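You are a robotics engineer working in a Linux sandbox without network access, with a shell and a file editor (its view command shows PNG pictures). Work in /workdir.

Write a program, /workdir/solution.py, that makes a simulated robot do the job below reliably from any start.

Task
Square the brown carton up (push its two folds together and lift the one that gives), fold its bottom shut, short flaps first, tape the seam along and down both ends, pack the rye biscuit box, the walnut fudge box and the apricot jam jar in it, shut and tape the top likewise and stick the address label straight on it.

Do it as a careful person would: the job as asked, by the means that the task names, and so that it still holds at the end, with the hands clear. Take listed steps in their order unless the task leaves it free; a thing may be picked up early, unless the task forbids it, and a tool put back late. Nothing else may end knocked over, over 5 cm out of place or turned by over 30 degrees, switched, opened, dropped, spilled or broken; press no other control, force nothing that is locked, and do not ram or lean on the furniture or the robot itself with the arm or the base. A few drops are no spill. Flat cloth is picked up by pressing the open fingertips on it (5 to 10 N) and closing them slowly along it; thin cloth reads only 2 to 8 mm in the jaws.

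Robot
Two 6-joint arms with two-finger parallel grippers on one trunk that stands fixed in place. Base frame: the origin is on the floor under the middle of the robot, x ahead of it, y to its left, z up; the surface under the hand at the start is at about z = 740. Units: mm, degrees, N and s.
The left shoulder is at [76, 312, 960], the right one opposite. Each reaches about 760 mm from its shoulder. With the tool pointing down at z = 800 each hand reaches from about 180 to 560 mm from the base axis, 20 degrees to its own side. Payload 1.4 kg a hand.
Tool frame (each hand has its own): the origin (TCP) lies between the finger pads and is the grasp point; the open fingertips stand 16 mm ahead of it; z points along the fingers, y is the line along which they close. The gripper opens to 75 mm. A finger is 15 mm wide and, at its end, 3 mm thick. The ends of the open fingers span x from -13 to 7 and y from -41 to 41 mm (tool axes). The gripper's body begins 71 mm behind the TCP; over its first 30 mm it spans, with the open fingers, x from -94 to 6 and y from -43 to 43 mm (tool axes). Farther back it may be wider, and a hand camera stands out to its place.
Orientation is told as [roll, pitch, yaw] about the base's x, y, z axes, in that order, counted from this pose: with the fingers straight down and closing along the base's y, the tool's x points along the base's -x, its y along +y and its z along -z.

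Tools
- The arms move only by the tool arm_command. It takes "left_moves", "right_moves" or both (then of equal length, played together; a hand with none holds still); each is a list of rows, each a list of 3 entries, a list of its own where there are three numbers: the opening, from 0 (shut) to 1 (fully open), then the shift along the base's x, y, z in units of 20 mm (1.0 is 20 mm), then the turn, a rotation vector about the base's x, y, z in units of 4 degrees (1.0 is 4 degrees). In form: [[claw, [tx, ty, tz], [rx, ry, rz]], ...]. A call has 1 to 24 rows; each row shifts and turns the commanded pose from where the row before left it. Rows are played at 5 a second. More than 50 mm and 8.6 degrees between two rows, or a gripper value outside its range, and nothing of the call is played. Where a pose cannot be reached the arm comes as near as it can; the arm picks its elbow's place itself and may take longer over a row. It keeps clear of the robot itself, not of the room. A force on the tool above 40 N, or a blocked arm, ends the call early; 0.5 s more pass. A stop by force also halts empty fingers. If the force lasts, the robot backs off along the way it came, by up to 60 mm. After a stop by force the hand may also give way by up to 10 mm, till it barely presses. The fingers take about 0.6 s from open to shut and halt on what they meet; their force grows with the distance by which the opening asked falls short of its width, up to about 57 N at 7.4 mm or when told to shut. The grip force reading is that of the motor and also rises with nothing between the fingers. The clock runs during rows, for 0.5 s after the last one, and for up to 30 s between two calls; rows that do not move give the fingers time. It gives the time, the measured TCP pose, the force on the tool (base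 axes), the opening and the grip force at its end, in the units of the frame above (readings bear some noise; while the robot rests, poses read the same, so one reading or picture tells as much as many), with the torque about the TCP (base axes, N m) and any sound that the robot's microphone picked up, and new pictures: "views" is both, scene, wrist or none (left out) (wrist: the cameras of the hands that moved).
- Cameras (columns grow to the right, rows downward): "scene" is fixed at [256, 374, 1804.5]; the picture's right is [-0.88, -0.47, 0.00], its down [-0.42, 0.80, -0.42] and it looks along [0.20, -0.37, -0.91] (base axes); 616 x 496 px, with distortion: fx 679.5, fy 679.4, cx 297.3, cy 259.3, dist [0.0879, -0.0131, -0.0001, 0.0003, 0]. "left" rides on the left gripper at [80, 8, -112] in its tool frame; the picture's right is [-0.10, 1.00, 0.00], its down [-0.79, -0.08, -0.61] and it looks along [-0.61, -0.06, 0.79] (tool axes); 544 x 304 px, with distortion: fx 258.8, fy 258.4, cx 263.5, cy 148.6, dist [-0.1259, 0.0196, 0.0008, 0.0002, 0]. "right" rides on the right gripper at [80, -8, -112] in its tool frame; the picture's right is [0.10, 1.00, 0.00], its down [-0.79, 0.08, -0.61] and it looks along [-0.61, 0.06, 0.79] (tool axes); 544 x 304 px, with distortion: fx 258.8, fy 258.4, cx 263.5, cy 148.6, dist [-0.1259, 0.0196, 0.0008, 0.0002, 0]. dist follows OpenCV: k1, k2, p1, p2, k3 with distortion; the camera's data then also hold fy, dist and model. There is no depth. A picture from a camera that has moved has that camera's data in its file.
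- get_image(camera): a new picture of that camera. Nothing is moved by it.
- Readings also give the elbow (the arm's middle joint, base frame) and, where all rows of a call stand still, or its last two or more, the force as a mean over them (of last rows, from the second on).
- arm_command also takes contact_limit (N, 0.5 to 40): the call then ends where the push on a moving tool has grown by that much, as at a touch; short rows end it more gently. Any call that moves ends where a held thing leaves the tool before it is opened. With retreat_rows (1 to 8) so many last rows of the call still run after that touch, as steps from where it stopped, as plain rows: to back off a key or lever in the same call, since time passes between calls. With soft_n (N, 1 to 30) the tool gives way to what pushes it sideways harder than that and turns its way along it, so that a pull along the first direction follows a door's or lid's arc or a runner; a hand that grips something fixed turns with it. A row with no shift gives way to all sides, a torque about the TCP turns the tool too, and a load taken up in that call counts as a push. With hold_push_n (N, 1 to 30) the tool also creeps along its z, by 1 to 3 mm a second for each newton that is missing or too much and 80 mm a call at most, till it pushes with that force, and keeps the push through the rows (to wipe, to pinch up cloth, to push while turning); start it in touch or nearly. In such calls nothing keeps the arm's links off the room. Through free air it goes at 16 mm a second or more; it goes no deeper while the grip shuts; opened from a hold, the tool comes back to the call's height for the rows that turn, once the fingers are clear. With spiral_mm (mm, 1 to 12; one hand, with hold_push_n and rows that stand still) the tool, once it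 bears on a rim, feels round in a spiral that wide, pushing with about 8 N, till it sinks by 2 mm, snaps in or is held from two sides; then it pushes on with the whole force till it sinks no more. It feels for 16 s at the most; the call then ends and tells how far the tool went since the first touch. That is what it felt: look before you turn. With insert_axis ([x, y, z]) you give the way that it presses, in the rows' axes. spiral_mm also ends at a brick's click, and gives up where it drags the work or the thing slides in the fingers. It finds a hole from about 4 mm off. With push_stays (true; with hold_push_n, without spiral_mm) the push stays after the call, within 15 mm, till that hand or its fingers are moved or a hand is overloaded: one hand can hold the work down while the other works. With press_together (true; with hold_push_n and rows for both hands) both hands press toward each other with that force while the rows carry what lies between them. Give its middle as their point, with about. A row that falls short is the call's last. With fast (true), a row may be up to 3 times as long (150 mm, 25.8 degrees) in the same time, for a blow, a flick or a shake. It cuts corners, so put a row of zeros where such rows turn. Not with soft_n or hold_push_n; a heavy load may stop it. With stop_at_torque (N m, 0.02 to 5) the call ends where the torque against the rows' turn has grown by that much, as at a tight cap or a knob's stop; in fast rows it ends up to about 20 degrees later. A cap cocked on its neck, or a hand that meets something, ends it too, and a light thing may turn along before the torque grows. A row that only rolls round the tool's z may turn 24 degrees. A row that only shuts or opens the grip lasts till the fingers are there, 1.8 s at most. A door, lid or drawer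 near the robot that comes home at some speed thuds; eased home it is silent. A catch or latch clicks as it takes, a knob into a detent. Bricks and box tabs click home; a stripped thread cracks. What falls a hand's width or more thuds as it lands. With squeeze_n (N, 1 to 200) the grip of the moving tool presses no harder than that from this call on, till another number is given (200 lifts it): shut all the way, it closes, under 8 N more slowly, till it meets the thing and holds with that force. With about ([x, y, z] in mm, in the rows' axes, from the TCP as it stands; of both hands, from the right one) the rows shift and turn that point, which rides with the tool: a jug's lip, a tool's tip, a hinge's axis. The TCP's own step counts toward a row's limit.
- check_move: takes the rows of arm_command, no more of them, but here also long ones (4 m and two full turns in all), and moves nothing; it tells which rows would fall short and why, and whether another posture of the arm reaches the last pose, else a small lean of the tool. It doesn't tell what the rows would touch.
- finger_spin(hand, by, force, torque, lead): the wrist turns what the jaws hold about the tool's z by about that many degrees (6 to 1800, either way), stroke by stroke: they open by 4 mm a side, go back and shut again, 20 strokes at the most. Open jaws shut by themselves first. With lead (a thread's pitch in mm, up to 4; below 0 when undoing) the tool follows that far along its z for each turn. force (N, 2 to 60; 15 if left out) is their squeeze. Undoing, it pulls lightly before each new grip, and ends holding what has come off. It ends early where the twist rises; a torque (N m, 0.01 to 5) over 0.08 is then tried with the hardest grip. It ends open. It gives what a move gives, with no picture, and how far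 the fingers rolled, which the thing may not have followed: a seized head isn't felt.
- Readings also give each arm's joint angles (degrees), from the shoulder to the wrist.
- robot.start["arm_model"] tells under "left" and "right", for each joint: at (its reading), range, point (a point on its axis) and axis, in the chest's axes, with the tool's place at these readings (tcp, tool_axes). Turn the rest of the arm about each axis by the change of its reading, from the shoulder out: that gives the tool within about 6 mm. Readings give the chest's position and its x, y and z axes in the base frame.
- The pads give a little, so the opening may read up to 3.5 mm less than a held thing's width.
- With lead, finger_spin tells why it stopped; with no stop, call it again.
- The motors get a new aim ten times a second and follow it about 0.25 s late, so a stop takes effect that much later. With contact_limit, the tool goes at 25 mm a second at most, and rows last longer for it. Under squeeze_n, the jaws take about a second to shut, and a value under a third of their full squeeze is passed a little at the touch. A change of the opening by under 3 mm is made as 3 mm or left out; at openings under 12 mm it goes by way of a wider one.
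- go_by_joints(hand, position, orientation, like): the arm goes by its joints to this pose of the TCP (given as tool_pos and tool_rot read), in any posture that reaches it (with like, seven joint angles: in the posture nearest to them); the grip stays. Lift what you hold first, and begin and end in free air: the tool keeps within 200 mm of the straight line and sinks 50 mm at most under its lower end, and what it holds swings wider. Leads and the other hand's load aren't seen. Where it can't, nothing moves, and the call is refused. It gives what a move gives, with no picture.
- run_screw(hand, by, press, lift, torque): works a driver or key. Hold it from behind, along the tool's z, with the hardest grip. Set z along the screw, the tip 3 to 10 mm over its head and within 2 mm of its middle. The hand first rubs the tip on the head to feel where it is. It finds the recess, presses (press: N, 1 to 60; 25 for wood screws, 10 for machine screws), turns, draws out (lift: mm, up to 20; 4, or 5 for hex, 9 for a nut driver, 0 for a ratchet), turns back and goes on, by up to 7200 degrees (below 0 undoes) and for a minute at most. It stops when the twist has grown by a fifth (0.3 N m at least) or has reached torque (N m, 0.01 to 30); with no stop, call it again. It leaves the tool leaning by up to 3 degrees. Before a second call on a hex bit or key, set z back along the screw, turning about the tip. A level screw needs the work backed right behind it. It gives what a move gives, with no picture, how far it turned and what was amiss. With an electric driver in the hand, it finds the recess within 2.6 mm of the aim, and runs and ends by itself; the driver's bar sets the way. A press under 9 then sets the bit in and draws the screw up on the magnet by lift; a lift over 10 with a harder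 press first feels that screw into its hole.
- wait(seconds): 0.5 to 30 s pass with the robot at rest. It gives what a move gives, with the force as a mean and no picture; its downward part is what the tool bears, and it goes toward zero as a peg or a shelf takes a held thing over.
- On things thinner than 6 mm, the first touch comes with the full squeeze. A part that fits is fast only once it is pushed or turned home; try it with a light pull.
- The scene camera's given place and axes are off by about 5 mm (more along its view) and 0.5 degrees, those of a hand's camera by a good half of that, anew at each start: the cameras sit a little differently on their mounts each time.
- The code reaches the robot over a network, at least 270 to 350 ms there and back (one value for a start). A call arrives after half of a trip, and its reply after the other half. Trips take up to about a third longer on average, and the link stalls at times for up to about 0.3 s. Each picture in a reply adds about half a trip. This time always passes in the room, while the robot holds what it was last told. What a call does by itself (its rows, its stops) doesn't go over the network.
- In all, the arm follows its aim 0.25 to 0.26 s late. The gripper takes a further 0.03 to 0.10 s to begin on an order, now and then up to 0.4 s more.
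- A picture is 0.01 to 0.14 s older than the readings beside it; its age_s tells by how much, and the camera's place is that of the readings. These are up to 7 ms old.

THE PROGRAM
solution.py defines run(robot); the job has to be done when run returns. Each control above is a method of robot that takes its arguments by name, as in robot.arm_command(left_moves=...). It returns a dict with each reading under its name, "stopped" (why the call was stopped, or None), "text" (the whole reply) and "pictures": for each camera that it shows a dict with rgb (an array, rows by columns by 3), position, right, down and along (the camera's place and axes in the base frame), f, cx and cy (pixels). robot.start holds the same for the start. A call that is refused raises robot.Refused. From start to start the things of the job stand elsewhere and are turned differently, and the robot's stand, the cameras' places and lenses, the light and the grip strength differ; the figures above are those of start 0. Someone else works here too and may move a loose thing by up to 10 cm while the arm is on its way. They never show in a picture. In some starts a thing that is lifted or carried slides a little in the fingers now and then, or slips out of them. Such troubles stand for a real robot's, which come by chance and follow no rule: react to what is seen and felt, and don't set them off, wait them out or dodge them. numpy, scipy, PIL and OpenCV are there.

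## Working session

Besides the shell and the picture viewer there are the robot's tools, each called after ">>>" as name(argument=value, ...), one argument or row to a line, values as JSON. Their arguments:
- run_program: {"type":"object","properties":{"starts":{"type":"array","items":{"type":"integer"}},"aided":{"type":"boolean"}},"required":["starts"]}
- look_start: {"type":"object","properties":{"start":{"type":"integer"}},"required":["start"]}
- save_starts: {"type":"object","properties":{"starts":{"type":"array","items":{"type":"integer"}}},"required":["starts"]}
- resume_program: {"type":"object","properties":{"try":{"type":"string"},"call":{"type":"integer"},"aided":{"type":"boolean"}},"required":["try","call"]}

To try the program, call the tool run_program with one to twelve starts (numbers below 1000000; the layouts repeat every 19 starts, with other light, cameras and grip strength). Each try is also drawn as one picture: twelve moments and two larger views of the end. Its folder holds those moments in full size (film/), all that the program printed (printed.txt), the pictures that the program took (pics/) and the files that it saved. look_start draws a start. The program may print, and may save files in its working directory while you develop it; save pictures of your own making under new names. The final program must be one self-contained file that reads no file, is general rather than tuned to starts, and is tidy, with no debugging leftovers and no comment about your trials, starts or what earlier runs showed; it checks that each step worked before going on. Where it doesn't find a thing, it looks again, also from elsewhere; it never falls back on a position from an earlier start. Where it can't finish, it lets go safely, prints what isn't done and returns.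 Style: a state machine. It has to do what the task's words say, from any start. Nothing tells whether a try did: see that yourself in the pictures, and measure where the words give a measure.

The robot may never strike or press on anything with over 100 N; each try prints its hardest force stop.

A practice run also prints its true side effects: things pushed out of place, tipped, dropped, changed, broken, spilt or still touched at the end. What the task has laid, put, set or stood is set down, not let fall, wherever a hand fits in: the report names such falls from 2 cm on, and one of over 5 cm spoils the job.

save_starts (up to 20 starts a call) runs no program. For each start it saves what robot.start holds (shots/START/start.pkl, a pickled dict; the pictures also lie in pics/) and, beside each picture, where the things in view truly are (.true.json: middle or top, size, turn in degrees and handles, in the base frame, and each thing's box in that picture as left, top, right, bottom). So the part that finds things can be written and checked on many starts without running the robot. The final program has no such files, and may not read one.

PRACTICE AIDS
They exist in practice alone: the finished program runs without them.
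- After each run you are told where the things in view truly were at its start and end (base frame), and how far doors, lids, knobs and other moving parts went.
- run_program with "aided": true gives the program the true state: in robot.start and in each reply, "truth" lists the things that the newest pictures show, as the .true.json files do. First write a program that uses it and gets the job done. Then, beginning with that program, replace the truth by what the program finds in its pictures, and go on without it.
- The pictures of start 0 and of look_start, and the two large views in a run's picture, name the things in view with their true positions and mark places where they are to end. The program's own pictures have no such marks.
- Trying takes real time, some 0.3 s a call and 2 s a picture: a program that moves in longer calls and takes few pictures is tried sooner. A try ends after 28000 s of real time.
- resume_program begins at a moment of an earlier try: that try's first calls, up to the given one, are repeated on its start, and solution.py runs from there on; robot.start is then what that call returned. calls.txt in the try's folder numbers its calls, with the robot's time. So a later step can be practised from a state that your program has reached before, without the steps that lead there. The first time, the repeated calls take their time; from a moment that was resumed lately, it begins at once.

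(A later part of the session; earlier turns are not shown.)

View /workdir/v/a.png

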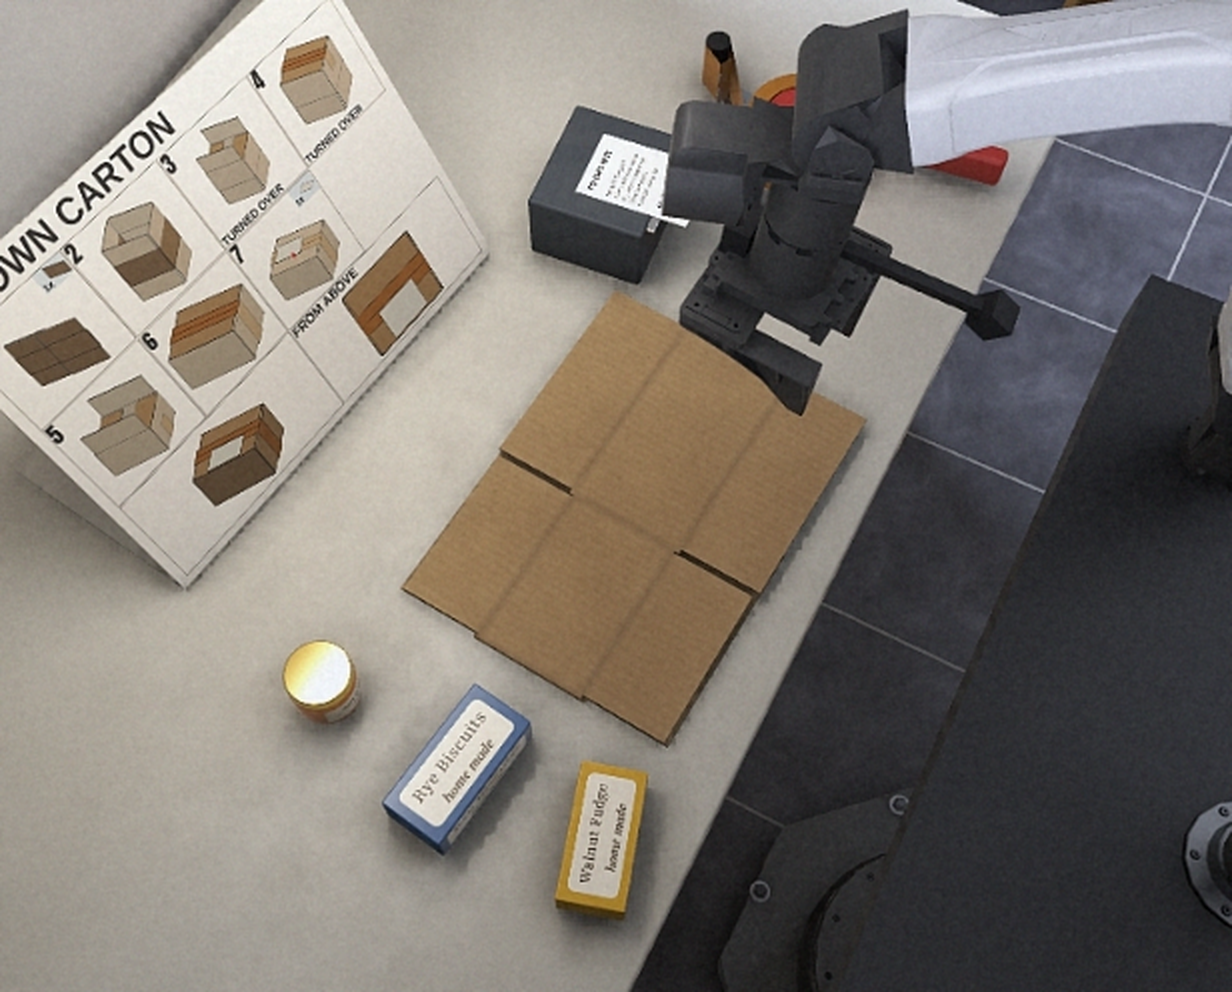

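View /workdir/v/b.png

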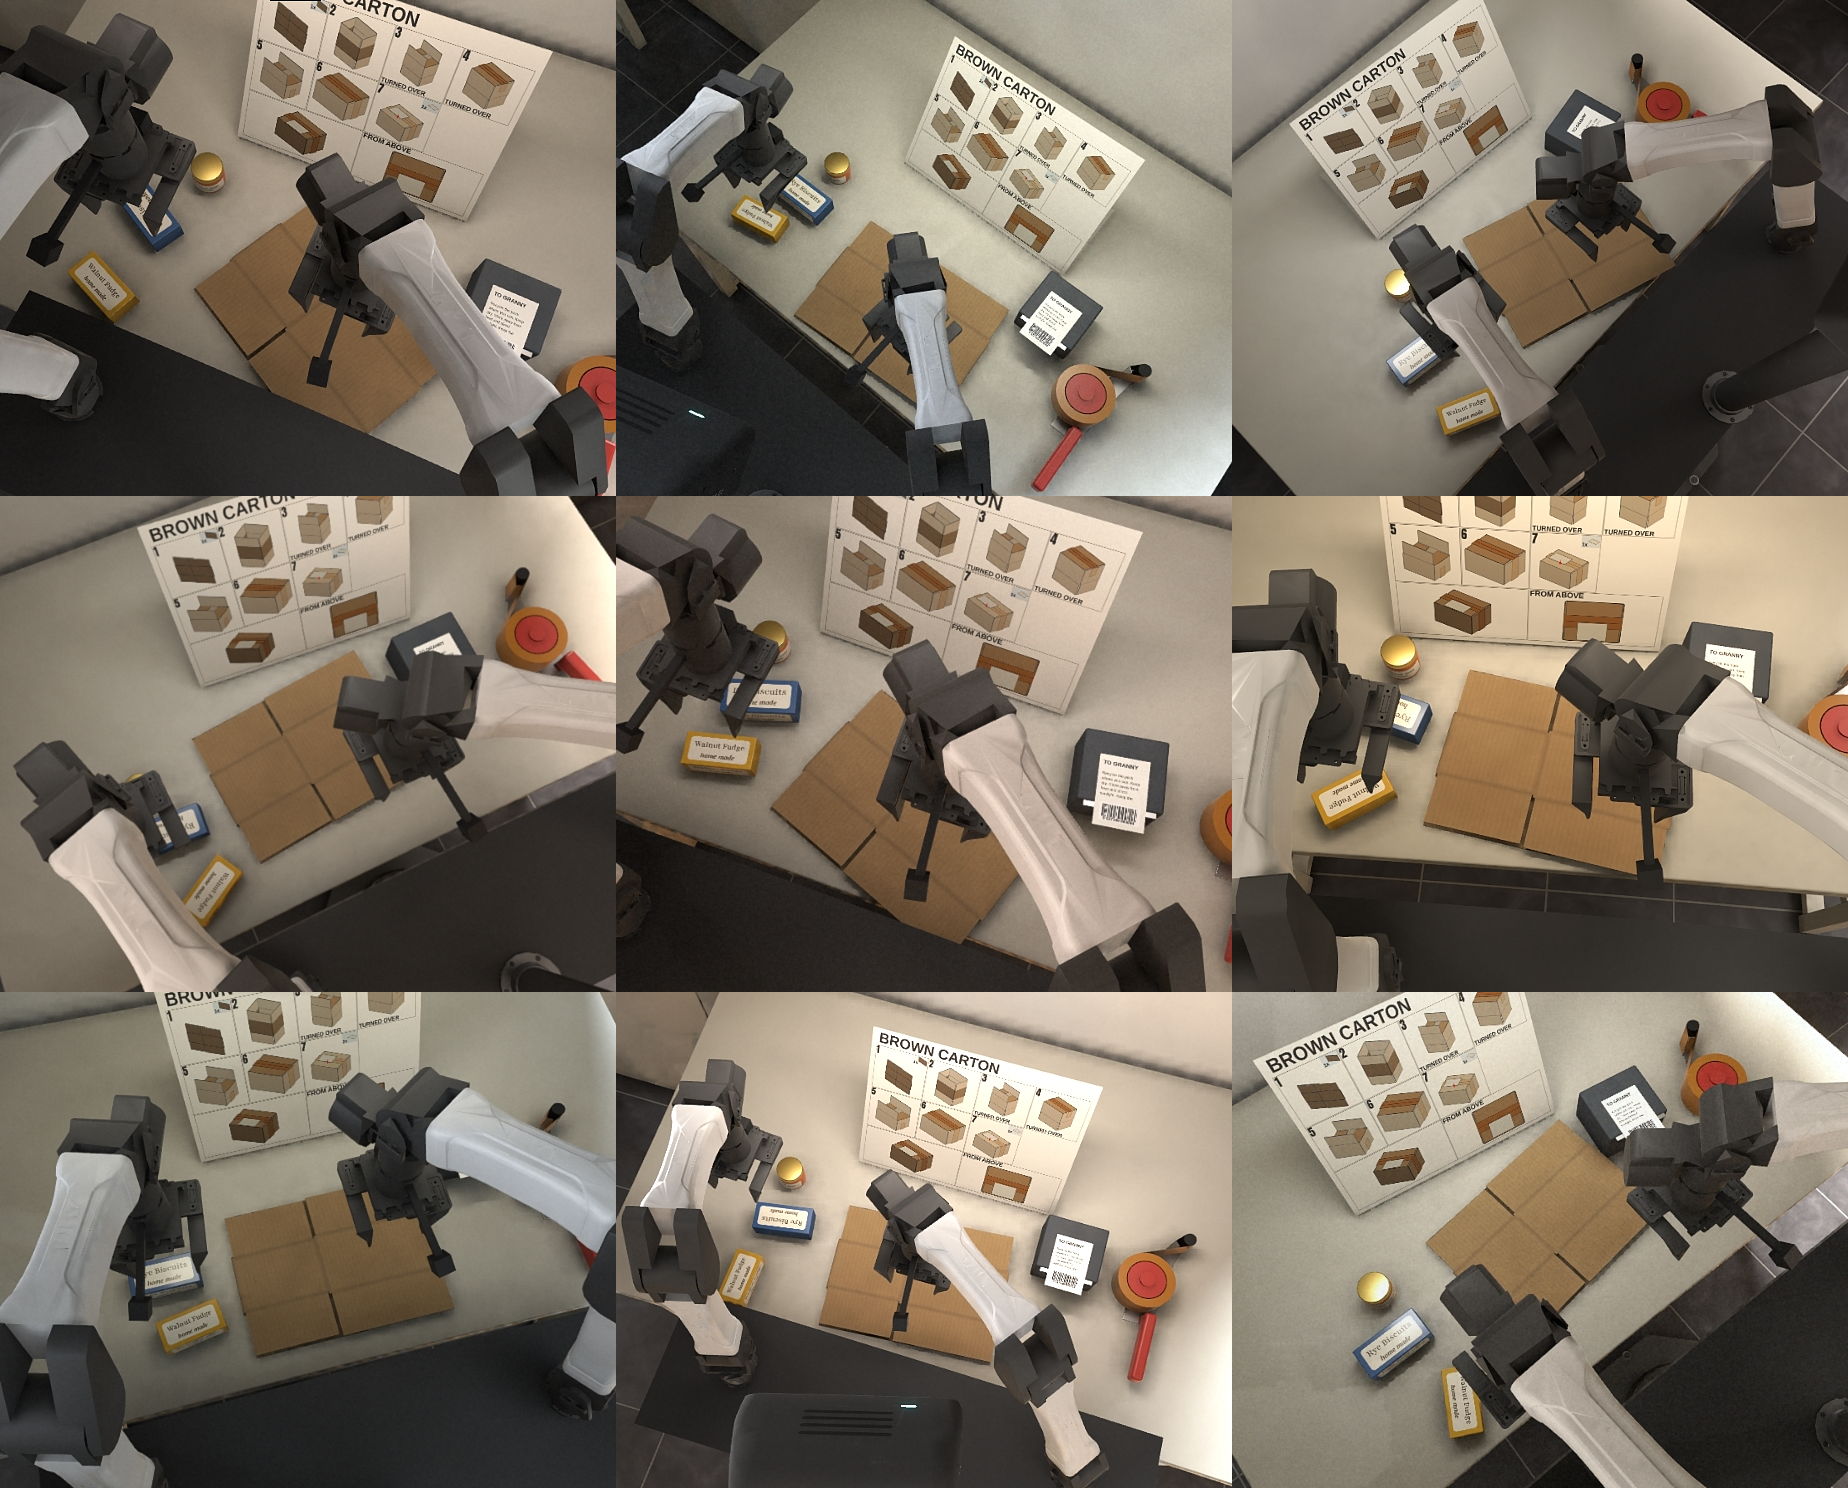

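View /workdir/v/c.png

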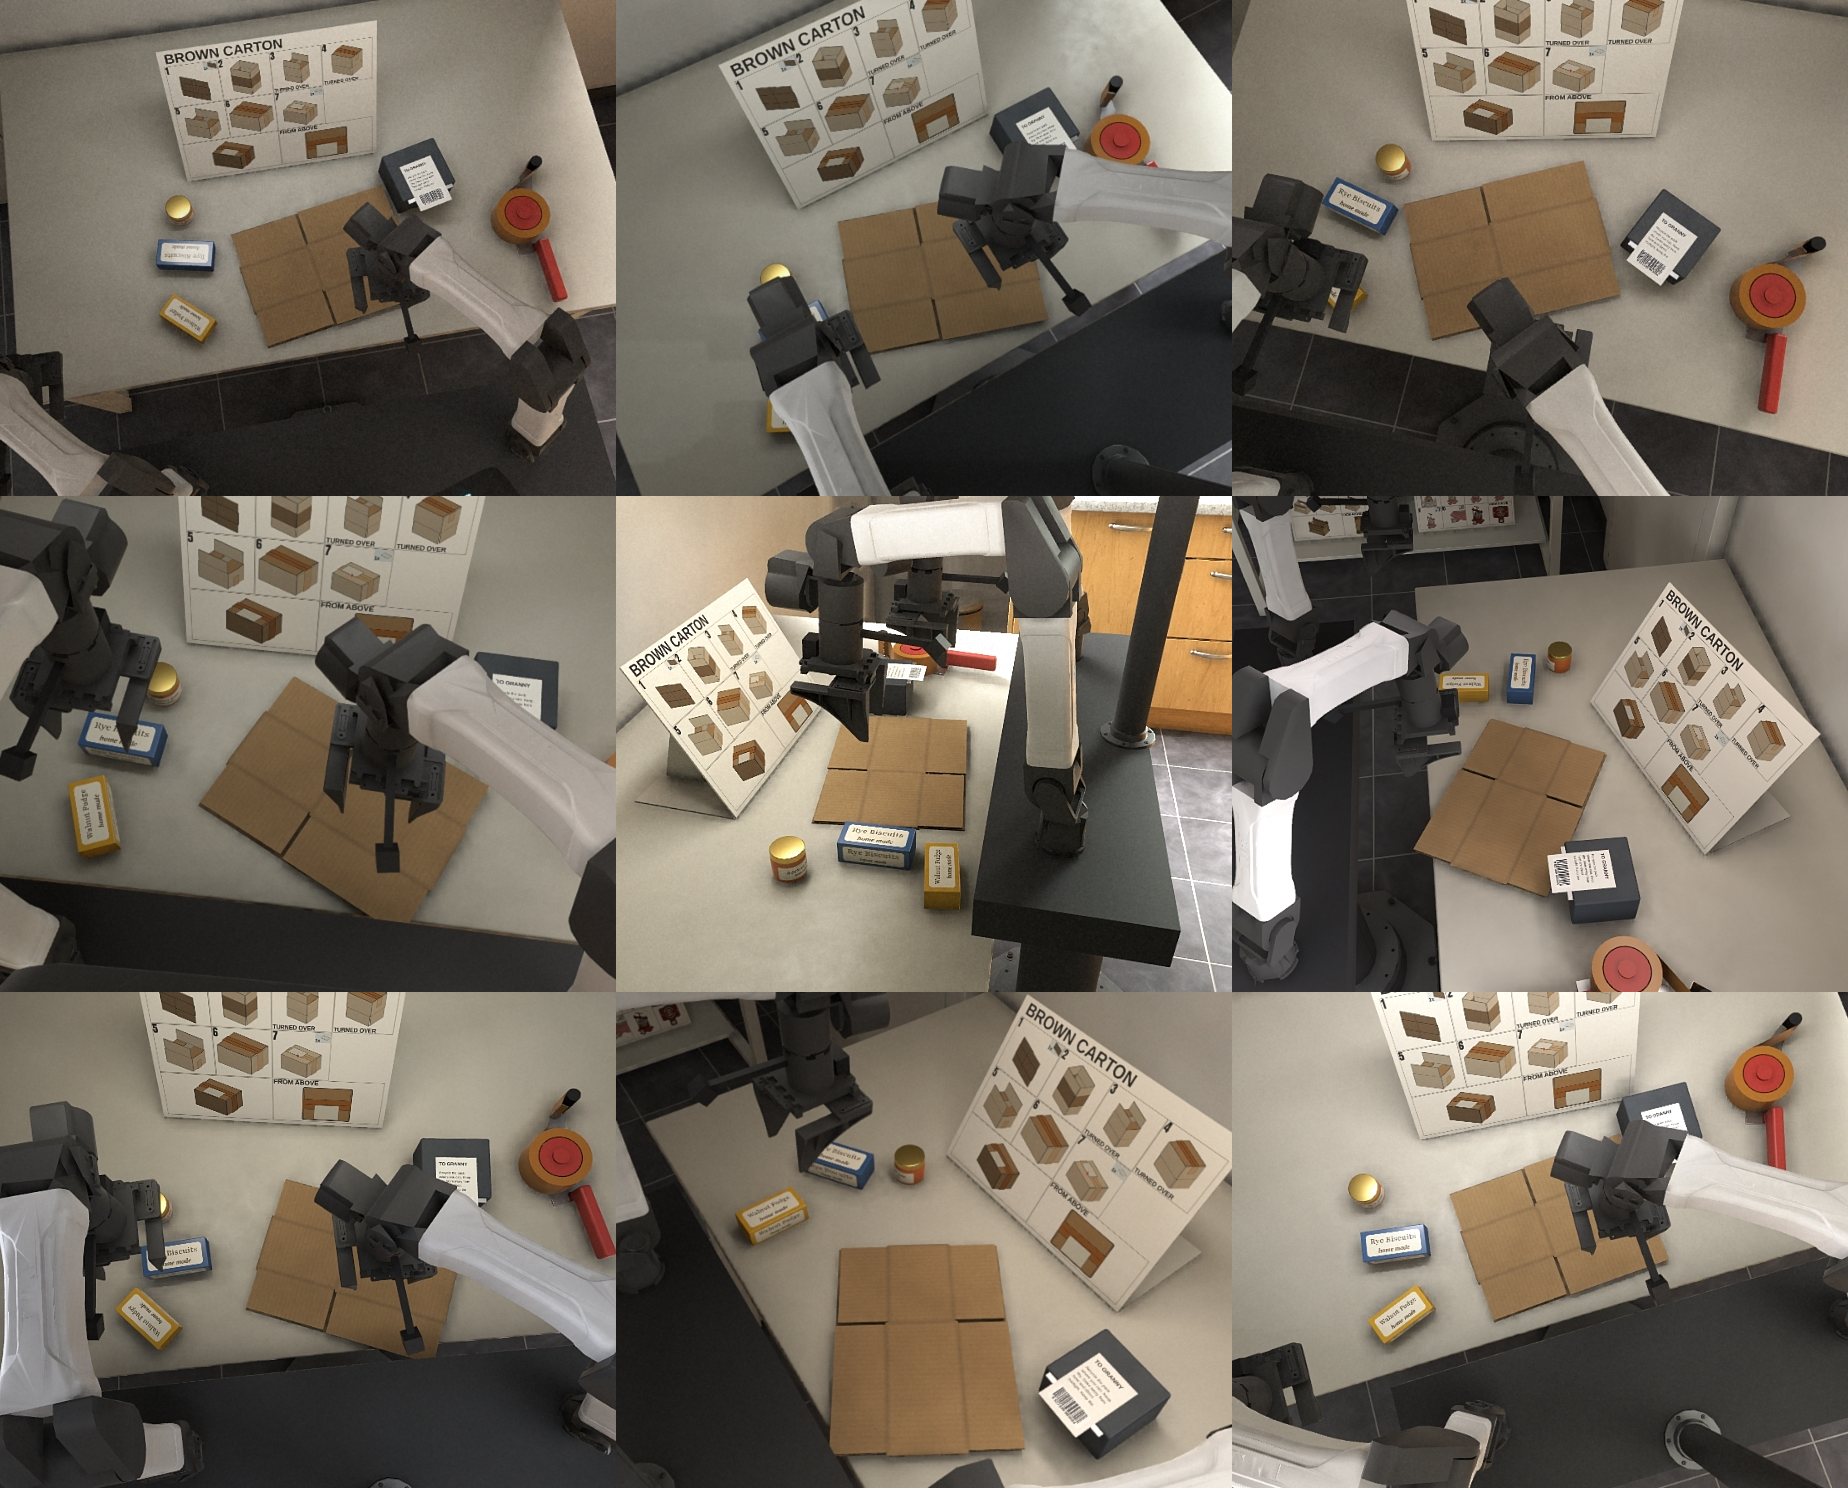

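```bash
cd /workdir; cat > dev/tab.py <<'E'
import json,pickle,numpy as np
names=['brown carton','rye biscuit box','walnut fudge box','apricot jam jar','address label','label feeder','red tape gun']
alln=set()
for n in names:
    print(n)
    for s in range(19):
        T={}
        for c in ('scene','left','right'):
            for t in json.load(open(f'shots/{s}/pics/000_{c}.true.json'))['things']: T[t['name']]=t; alln.add(t['name'])
        t=T.get(n)
        if t: print('  ',s,t['centre'],t['size'],t['yaw'],t.get('handles',''))
print(alln)
for s in range(19):
    d=pickle.load(open(f'shots/{s}/start.pkl','rb'))
    p=d['pictures']['scene']
    print(s,d['left_tool_pos'],d['right_tool_pos'],d['chest position'],p['position'],p['f'],p['rgb'].shape,d['pictures']['left']['f'],d['pictures']['left']['rgb'].shape)
E
python3 dev/tab.py
```

```text
brown carton
   0 [464.0, -26.0, 742.0] [200.0, 106.0, 4.0] -94.0 
   2 [382.0, 147.0, 742.0] [200.0, 106.0, 4.0] -86.0 
   3 [370.0, 34.0, 742.0] [200.0, 106.0, 4.0] -107.0 
   4 [410.0, 197.0, 742.0] [200.0, 106.0, 4.0] -85.0 
   5 [350.0, 81.0, 742.0] [200.0, 106.0, 4.0] -110.0 
   6 [398.0, 174.0, 742.0] [200.0, 106.0, 4.0] -99.0 
   7 [359.0, 25.0, 742.0] [200.0, 106.0, 4.0] -90.0 
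   8 [323.0, 127.0, 742.0] [200.0, 106.0, 4.0] -85.0 
   9 [470.0, 184.0, 742.0] [200.0, 106.0, 4.0] -83.0 
   10 [456.0, 53.0, 742.0] [200.0, 106.0, 4.0] -81.0 
   12 [476.0, 146.0, 742.0] [200.0, 106.0, 4.0] -64.0 
   14 [344.0, 83.0, 742.0] [200.0, 106.0, 4.0] -83.0 
   16 [361.0, 63.0, 742.0] [200.0, 106.0, 4.0] -112.0 
   18 [353.0, 165.0, 742.0] [200.0, 106.0, 4.0] -87.0 
rye biscuit box
   0 [474.0, 175.0, 760.0] [115.0, 55.0, 40.0] -97.0 
   1 [361.0, 370.0, 760.0] [115.0, 55.0, 40.0] 61.0 
   2 [450.0, 390.0, 760.0] [115.0, 55.0, 40.0] -90.0 
   3 [405.0, 309.0, 760.0] [115.0, 55.0, 40.0] -98.0 
   4 [388.0, 397.0, 760.0] [115.0, 55.0, 40.0] 87.0 
   5 [416.0, 293.0, 760.0] [115.0, 55.0, 40.0] -73.0 
   6 [452.0, 360.0, 760.0] [115.0, 55.0, 40.0] 74.0 
   7 [400.0, 240.0, 760.0] [115.0, 55.0, 40.0] -90.0 
   8 [366.0, 346.0, 760.0] [115.0, 55.0, 40.0] 100.0 
   9 [464.0, 438.0, 760.0] [115.0, 55.0, 40.0] -89.0 
   10 [533.0, 267.0, 760.0] [115.0, 55.0, 40.0] 78.0 
   11 [400.0, 340.0, 760.0] [115.0, 55.0, 40.0] -90.0 
   12 [523.0, 358.0, 760.0] [115.0, 55.0, 40.0] -103.0 
   13 [400.0, 317.0, 760.0] [115.0, 55.0, 40.0] -94.0 
   14 [333.0, 250.0, 760.0] [115.0, 55.0, 40.0] -179.0 
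   15 [504.0, 308.0, 760.0] [115.0, 55.0, 40.0] -102.0 
   16 [380.0, 315.0, 760.0] [115.0, 55.0, 40.0] -87.0 
   17 [431.0, 424.0, 760.0] [115.0, 55.0, 40.0] -55.0 
   18 [407.0, 386.0, 760.0] [115.0, 55.0, 40.0] -98.0 
walnut fudge box
   0 [352.0, 171.0, 758.0] [105.0, 52.0, 36.0] -72.0 
   1 [221.0, 379.0, 758.0] [105.0, 52.0, 36.0] -113.0 
   2 [356.0, 426.0, 758.0] [105.0, 52.0, 36.0] 100.0 
   3 [267.0, 320.0, 758.0] [105.0, 52.0, 36.0] -115.0 
   4 [269.0, 373.0, 758.0] [105.0, 52.0, 36.0] 120.0 
   5 [315.0, 315.0, 758.0] [105.0, 52.0, 36.0] -76.0 
   6 [319.0, 391.0, 758.0] [105.0, 52.0, 36.0] 123.0 
   7 [305.0, 212.0, 758.0] [105.0, 52.0, 36.0] -80.0 
   8 [228.0, 386.0, 758.0] [105.0, 52.0, 36.0] -2.0 
   9 [321.0, 403.0, 758.0] [105.0, 52.0, 36.0] 153.0 
   10 [399.0, 279.0, 758.0] [105.0, 52.0, 36.0] 48.0 
   11 [268.0, 397.0, 758.0] [105.0, 52.0, 36.0] -117.0 
   12 [379.0, 365.0, 758.0] [105.0, 52.0, 36.0] -123.0 
   13 [278.0, 333.0, 758.0] [105.0, 52.0, 36.0] 22.0 
   14 [223.0, 294.0, 758.0] [105.0, 52.0, 36.0] -80.0 
   15 [378.0, 300.0, 758.0] [105.0, 52.0, 36.0] 173.0 
   16 [277.0, 370.0, 758.0] [105.0, 52.0, 36.0] 43.0 
   17 [281.0, 378.0, 758.0] [105.0, 52.0, 36.0] 2.0 
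   18 [280.0, 408.0, 758.0] [105.0, 52.0, 36.0] -69.0 
apricot jam jar
   0 [603.0, 167.0, 765.0] [54.0, 54.0, 50.0] -63.0 
   1 [464.0, 309.0, 765.0] [54.0, 54.0, 50.0] -80.0 
   2 [545.0, 380.0, 765.0] [54.0, 54.0, 50.0] -90.0 
   3 [531.0, 243.0, 765.0] [54.0, 54.0, 50.0] -63.0 
   4 [472.0, 416.0, 765.0] [54.0, 54.0, 50.0] -69.0 
   5 [513.0, 317.0, 765.0] [54.0, 54.0, 50.0] -59.0 
   6 [542.0, 354.0, 765.0] [54.0, 54.0, 50.0] -88.0 
   7 [495.0, 230.0, 765.0] [54.0, 54.0, 50.0] -90.0 
   8 [466.0, 367.0, 765.0] [54.0, 54.0, 50.0] -105.0 
   9 [556.0, 411.0, 765.0] [54.0, 54.0, 50.0] -73.0 
   10 [632.0, 267.0, 765.0] [54.0, 54.0, 50.0] -95.0 
   11 [495.0, 330.0, 765.0] [54.0, 54.0, 50.0] -90.0 
   12 [616.0, 320.0, 765.0] [54.0, 54.0, 50.0] -95.0 
   13 [496.0, 276.0, 765.0] [54.0, 54.0, 50.0] -70.0 
   14 [456.0, 313.0, 765.0] [54.0, 54.0, 50.0] -113.0 
   15 [596.0, 356.0, 765.0] [54.0, 54.0, 50.0] -113.0 
   16 [477.0, 349.0, 765.0] [54.0, 54.0, 50.0] -60.0 
   17 [532.0, 348.0, 765.0] [54.0, 54.0, 50.0] -98.0 
   18 [518.0, 412.0, 765.0] [54.0, 54.0, 50.0] -79.0 
address label
   0 [590.0, -358.0, 815.0] [70.0, 105.0, 0.0] -83.0 
   1 [389.0, -215.0, 815.0] [70.0, 105.0, 0.0] -92.0 
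   2 [535.0, -170.0, 815.0] [70.0, 105.0, 0.0] -90.0 
   3 [465.0, -250.0, 815.0] [70.0, 105.0, 0.0] -79.0 
   4 [440.0, -148.0, 815.0] [70.0, 105.0, 0.0] -90.0 
   5 [439.0, -262.0, 815.0] [70.0, 105.0, 0.0] -82.0 
   6 [516.0, -134.0, 815.0] [70.0, 105.0, 0.0] -96.0 
   7 [485.0, -320.0, 815.0] [70.0, 105.0, 0.0] -90.0 
   8 [429.0, -219.0, 815.0] [70.0, 105.0, 0.0] -90.0 
   9 [525.0, -125.0, 815.0] [70.0, 105.0, 0.0] -99.0 
   10 [586.0, -248.0, 815.0] [70.0, 105.0, 0.0] -77.0 
   11 [485.0, -220.0, 815.0] [70.0, 105.0, 0.0] -90.0 
   12 [549.0, -178.0, 815.0] [70.0, 105.0, 0.0] -116.0 
   13 [490.0, -251.0, 815.0] [70.0, 105.0, 0.0] -92.0 
   14 [401.0, -246.0, 815.0] [70.0, 105.0, 0.0] -87.0 
   15 [534.0, -203.0, 815.0] [70.0, 105.0, 0.0] -93.0 
   16 [448.0, -188.0, 815.0] [70.0, 105.0, 0.0] -97.0 
   17 [481.0, -161.0, 815.0] [70.0, 105.0, 0.0] -89.0 
   18 [448.0, -140.0, 815.0] [70.0, 105.0, 0.0] -92.0 
label feeder
   0 [621.0, -355.0, 777.0] [120.0, 118.0, 75.0] -83.0 
   1 [419.0, -216.0, 777.0] [120.0, 118.0, 75.0] -92.0 
   2 [565.0, -170.0, 777.0] [120.0, 118.0, 75.0] -90.0 
   3 [495.0, -244.0, 777.0] [120.0, 118.0, 75.0] -79.0 
   4 [471.0, -148.0, 777.0] [120.0, 118.0, 75.0] -90.0 
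   5 [469.0, -258.0, 777.0] [120.0, 118.0, 75.0] -82.0 
   6 [547.0, -137.0, 777.0] [120.0, 118.0, 75.0] -96.0 
   7 [515.0, -320.0, 777.0] [120.0, 118.0, 75.0] -90.0 
   8 [459.0, -219.0, 777.0] [120.0, 118.0, 75.0] -90.0 
   9 [556.0, -129.0, 777.0] [120.0, 118.0, 75.0] -99.0 
   10 [616.0, -241.0, 777.0] [120.0, 118.0, 75.0] -77.0 
   11 [515.0, -220.0, 777.0] [120.0, 118.0, 75.0] -90.0 
   12 [577.0, -191.0, 777.0] [120.0, 118.0, 75.0] -116.0 
   13 [521.0, -252.0, 777.0] [120.0, 118.0, 75.0] -92.0 
   14 [431.0, -244.0, 777.0] [120.0, 118.0, 75.0] -87.0 
   16 [478.0, -192.0, 777.0] [120.0, 118.0, 75.0] -97.0 
   17 [512.0, -160.0, 777.0] [120.0, 118.0, 75.0] -89.0 
   18 [478.0, -141.0, 777.0] [120.0, 118.0, 75.0] -92.0 
red tape gun
   0 [463.0, -523.0, 769.0] [307.0, 125.0, 58.0] 8.0 [[373.0, -553.0, 769.0]]
   1 [320.0, -387.0, 769.0] [307.0, 125.0, 58.0] -2.0 [[226.0, -401.0, 769.0]]
   2 [436.0, -305.0, 769.0] [307.0, 125.0, 58.0] 0.0 [[342.0, -322.0, 769.0]]
   3 [379.0, -414.0, 769.0] [307.0, 125.0, 58.0] 8.0 [[288.0, -444.0, 769.0]]
   6 [428.0, -324.0, 769.0] [307.0, 125.0, 58.0] 13.0 [[341.0, -361.0, 769.0]]
   7 [386.0, -455.0, 769.0] [307.0, 125.0, 58.0] 0.0 [[292.0, -472.0, 769.0]]
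   9 [462.0, -321.0, 769.0] [307.0, 125.0, 58.0] 9.0 [[372.0, -352.0, 769.0]]
   10 [459.0, -447.0, 769.0] [307.0, 125.0, 58.0] 2.0 [[366.0, -468.0, 769.0]]
   11 [386.0, -355.0, 769.0] [307.0, 125.0, 58.0] 0.0 [[292.0, -372.0, 769.0]]
   13 [375.0, -438.0, 769.0] [307.0, 125.0, 58.0] -9.0 [[280.0, -441.0, 769.0]]
   17 [418.0, -348.0, 769.0] [307.0, 125.0, 58.0] -13.0 [[323.0, -343.0, 769.0]]
{'red tape gun', 'brown carton left bottom flap', 'brown carton back wall', 'brown carton front top flap', 'brown carton inside', 'address label', 'brown carton left wall', 'brown carton left top flap', 'apricot jam jar', 'rye biscuit box', 'brown carton back top flap', 'brown carton', 'parcel leaflet', 'brown carton right wall', 'walnut fudge box', 'brown carton back bottom flap', 'brown carton front bottom flap', 'brown carton right top flap', 'brown carton right bottom flap', 'label feeder'}
0 [325.0, 526.2, 957.2] [354.4, -172.5, 957.1] [-0.1, -0.1, 960.0] [ 256.   374.  1804.5] 679.5 (496, 616, 3) 258.8 (304, 544, 3)
1 [270.2, 289.2, 1028.2] [272.7, 8.8, 957.1] [0.0, 0.1, 960.0] [  85.5   -9.9 1723.1] 629.9 (496, 616, 3) 258.8 (304, 544, 3)
2 [336.5, 379.6, 956.6] [273.4, 0.8, 957.2] [-0.1, 0.0, 960.2] [  70.6 -192.  2049.7] 682.2 (496, 616, 3) 258.8 (304, 544, 3)
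3 [312.7, 238.4, 992.0] [270.3, -36.1, 956.7] [-0.0, -0.1, 960.0] [  95.8  348.7 2034.6] 682.2 (496, 616, 3) 258.8 (304, 544, 3)
4 [324.8, 400.1, 956.9] [270.5, 45.7, 957.1] [0.1, 0.1, 960.0] [ 199.9  246.9 1701.9] 542.4 (496, 616, 3) 258.8 (304, 544, 3)
5 [299.2, 260.3, 981.4] [270.2, -38.4, 977.7] [-0.0, 0.1, 960.1] [  89.3  -79.1 1726.7] 676.4 (496, 616, 3) 258.8 (304, 544, 3)
6 [274.9, 347.8, 985.4] [272.5, 19.7, 957.1] [0.1, 0.2, 960.3] [  69.   116.7 1716.3] 682.2 (496, 616, 3) 258.8 (304, 544, 3)
7 [339.2, 202.2, 956.6] [315.6, -109.7, 957.1] [0.1, 0.1, 960.1] [  72.   98. 1711.] 576.7 (496, 616, 3) 258.8 (304, 544, 3)
8 [341.5, 389.8, 956.6] [270.7, 43.4, 956.9] [0.0, 0.2, 959.9] [   3.3  -38.6 2077.6] 682.2 (496, 616, 3) 258.8 (304, 544, 3)
9 [248.4, 306.5, 956.6] [272.6, 11.2, 957.2] [-0.0, 0.1, 959.9] [ 216.   352.6 1691.7] 560.3 (496, 616, 3) 258.8 (304, 544, 3)
10 [227.0, 495.5, 1013.7] [320.9, -95.4, 957.0] [-0.1, -0.2, 960.2] [  93.   102.4 2134.2] 682.2 (496, 616, 3) 258.8 (304, 544, 3)
11 [248.8, 307.8, 956.4] [273.6, 11.8, 956.7] [-0.0, -0.0, 960.0] [ 191.4  227.2 1752.2] 558.1 (496, 616, 3) 258.8 (304, 544, 3)
12 [308.9, 299.0, 956.3] [273.0, -11.3, 957.2] [-0.1, -0.0, 959.9] [ 315.2   -3.3 1729.8] 554.8 (496, 616, 3) 258.8 (304, 544, 3)
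13 [295.2, 264.8, 1026.0] [269.8, -50.5, 956.8] [0.0, 0.2, 959.8] [  23.7   13.9 1706.1] 682.2 (496, 616, 3) 258.8 (304, 544, 3)
14 [333.8, 254.0, 994.4] [272.3, -31.7, 979.7] [0.1, 0.1, 960.0] [ 121.5 1039.3 1475. ] 682.2 (496, 616, 3) 258.8 (304, 544, 3)
15 [212.2, 512.0, 957.1] [273.1, -25.9, 956.4] [0.1, 0.1, 960.1] [ 371.4 -730.7 1820.9] 682.2 (496, 616, 3) 258.8 (304, 544, 3)
16 [318.3, 327.8, 1006.8] [273.9, -14.8, 956.9] [0.0, 0.1, 959.8] [ 174.9  107.2 1726.3] 543.4 (496, 616, 3) 258.8 (304, 544, 3)
17 [293.4, 265.4, 1007.0] [309.3, -364.9, 954.4] [-0.0, -0.1, 960.0] [  78.9 -372.4 1640.6] 682.2 (496, 616, 3) 258.8 (304, 544, 3)
18 [158.3, 538.5, 994.1] [270.7, 36.2, 957.1] [-0.1, -0.0, 960.1] [ 180.2  199.4 1765.6] 546.4 (496, 616, 3) 258.8 (304, 544, 3)
```

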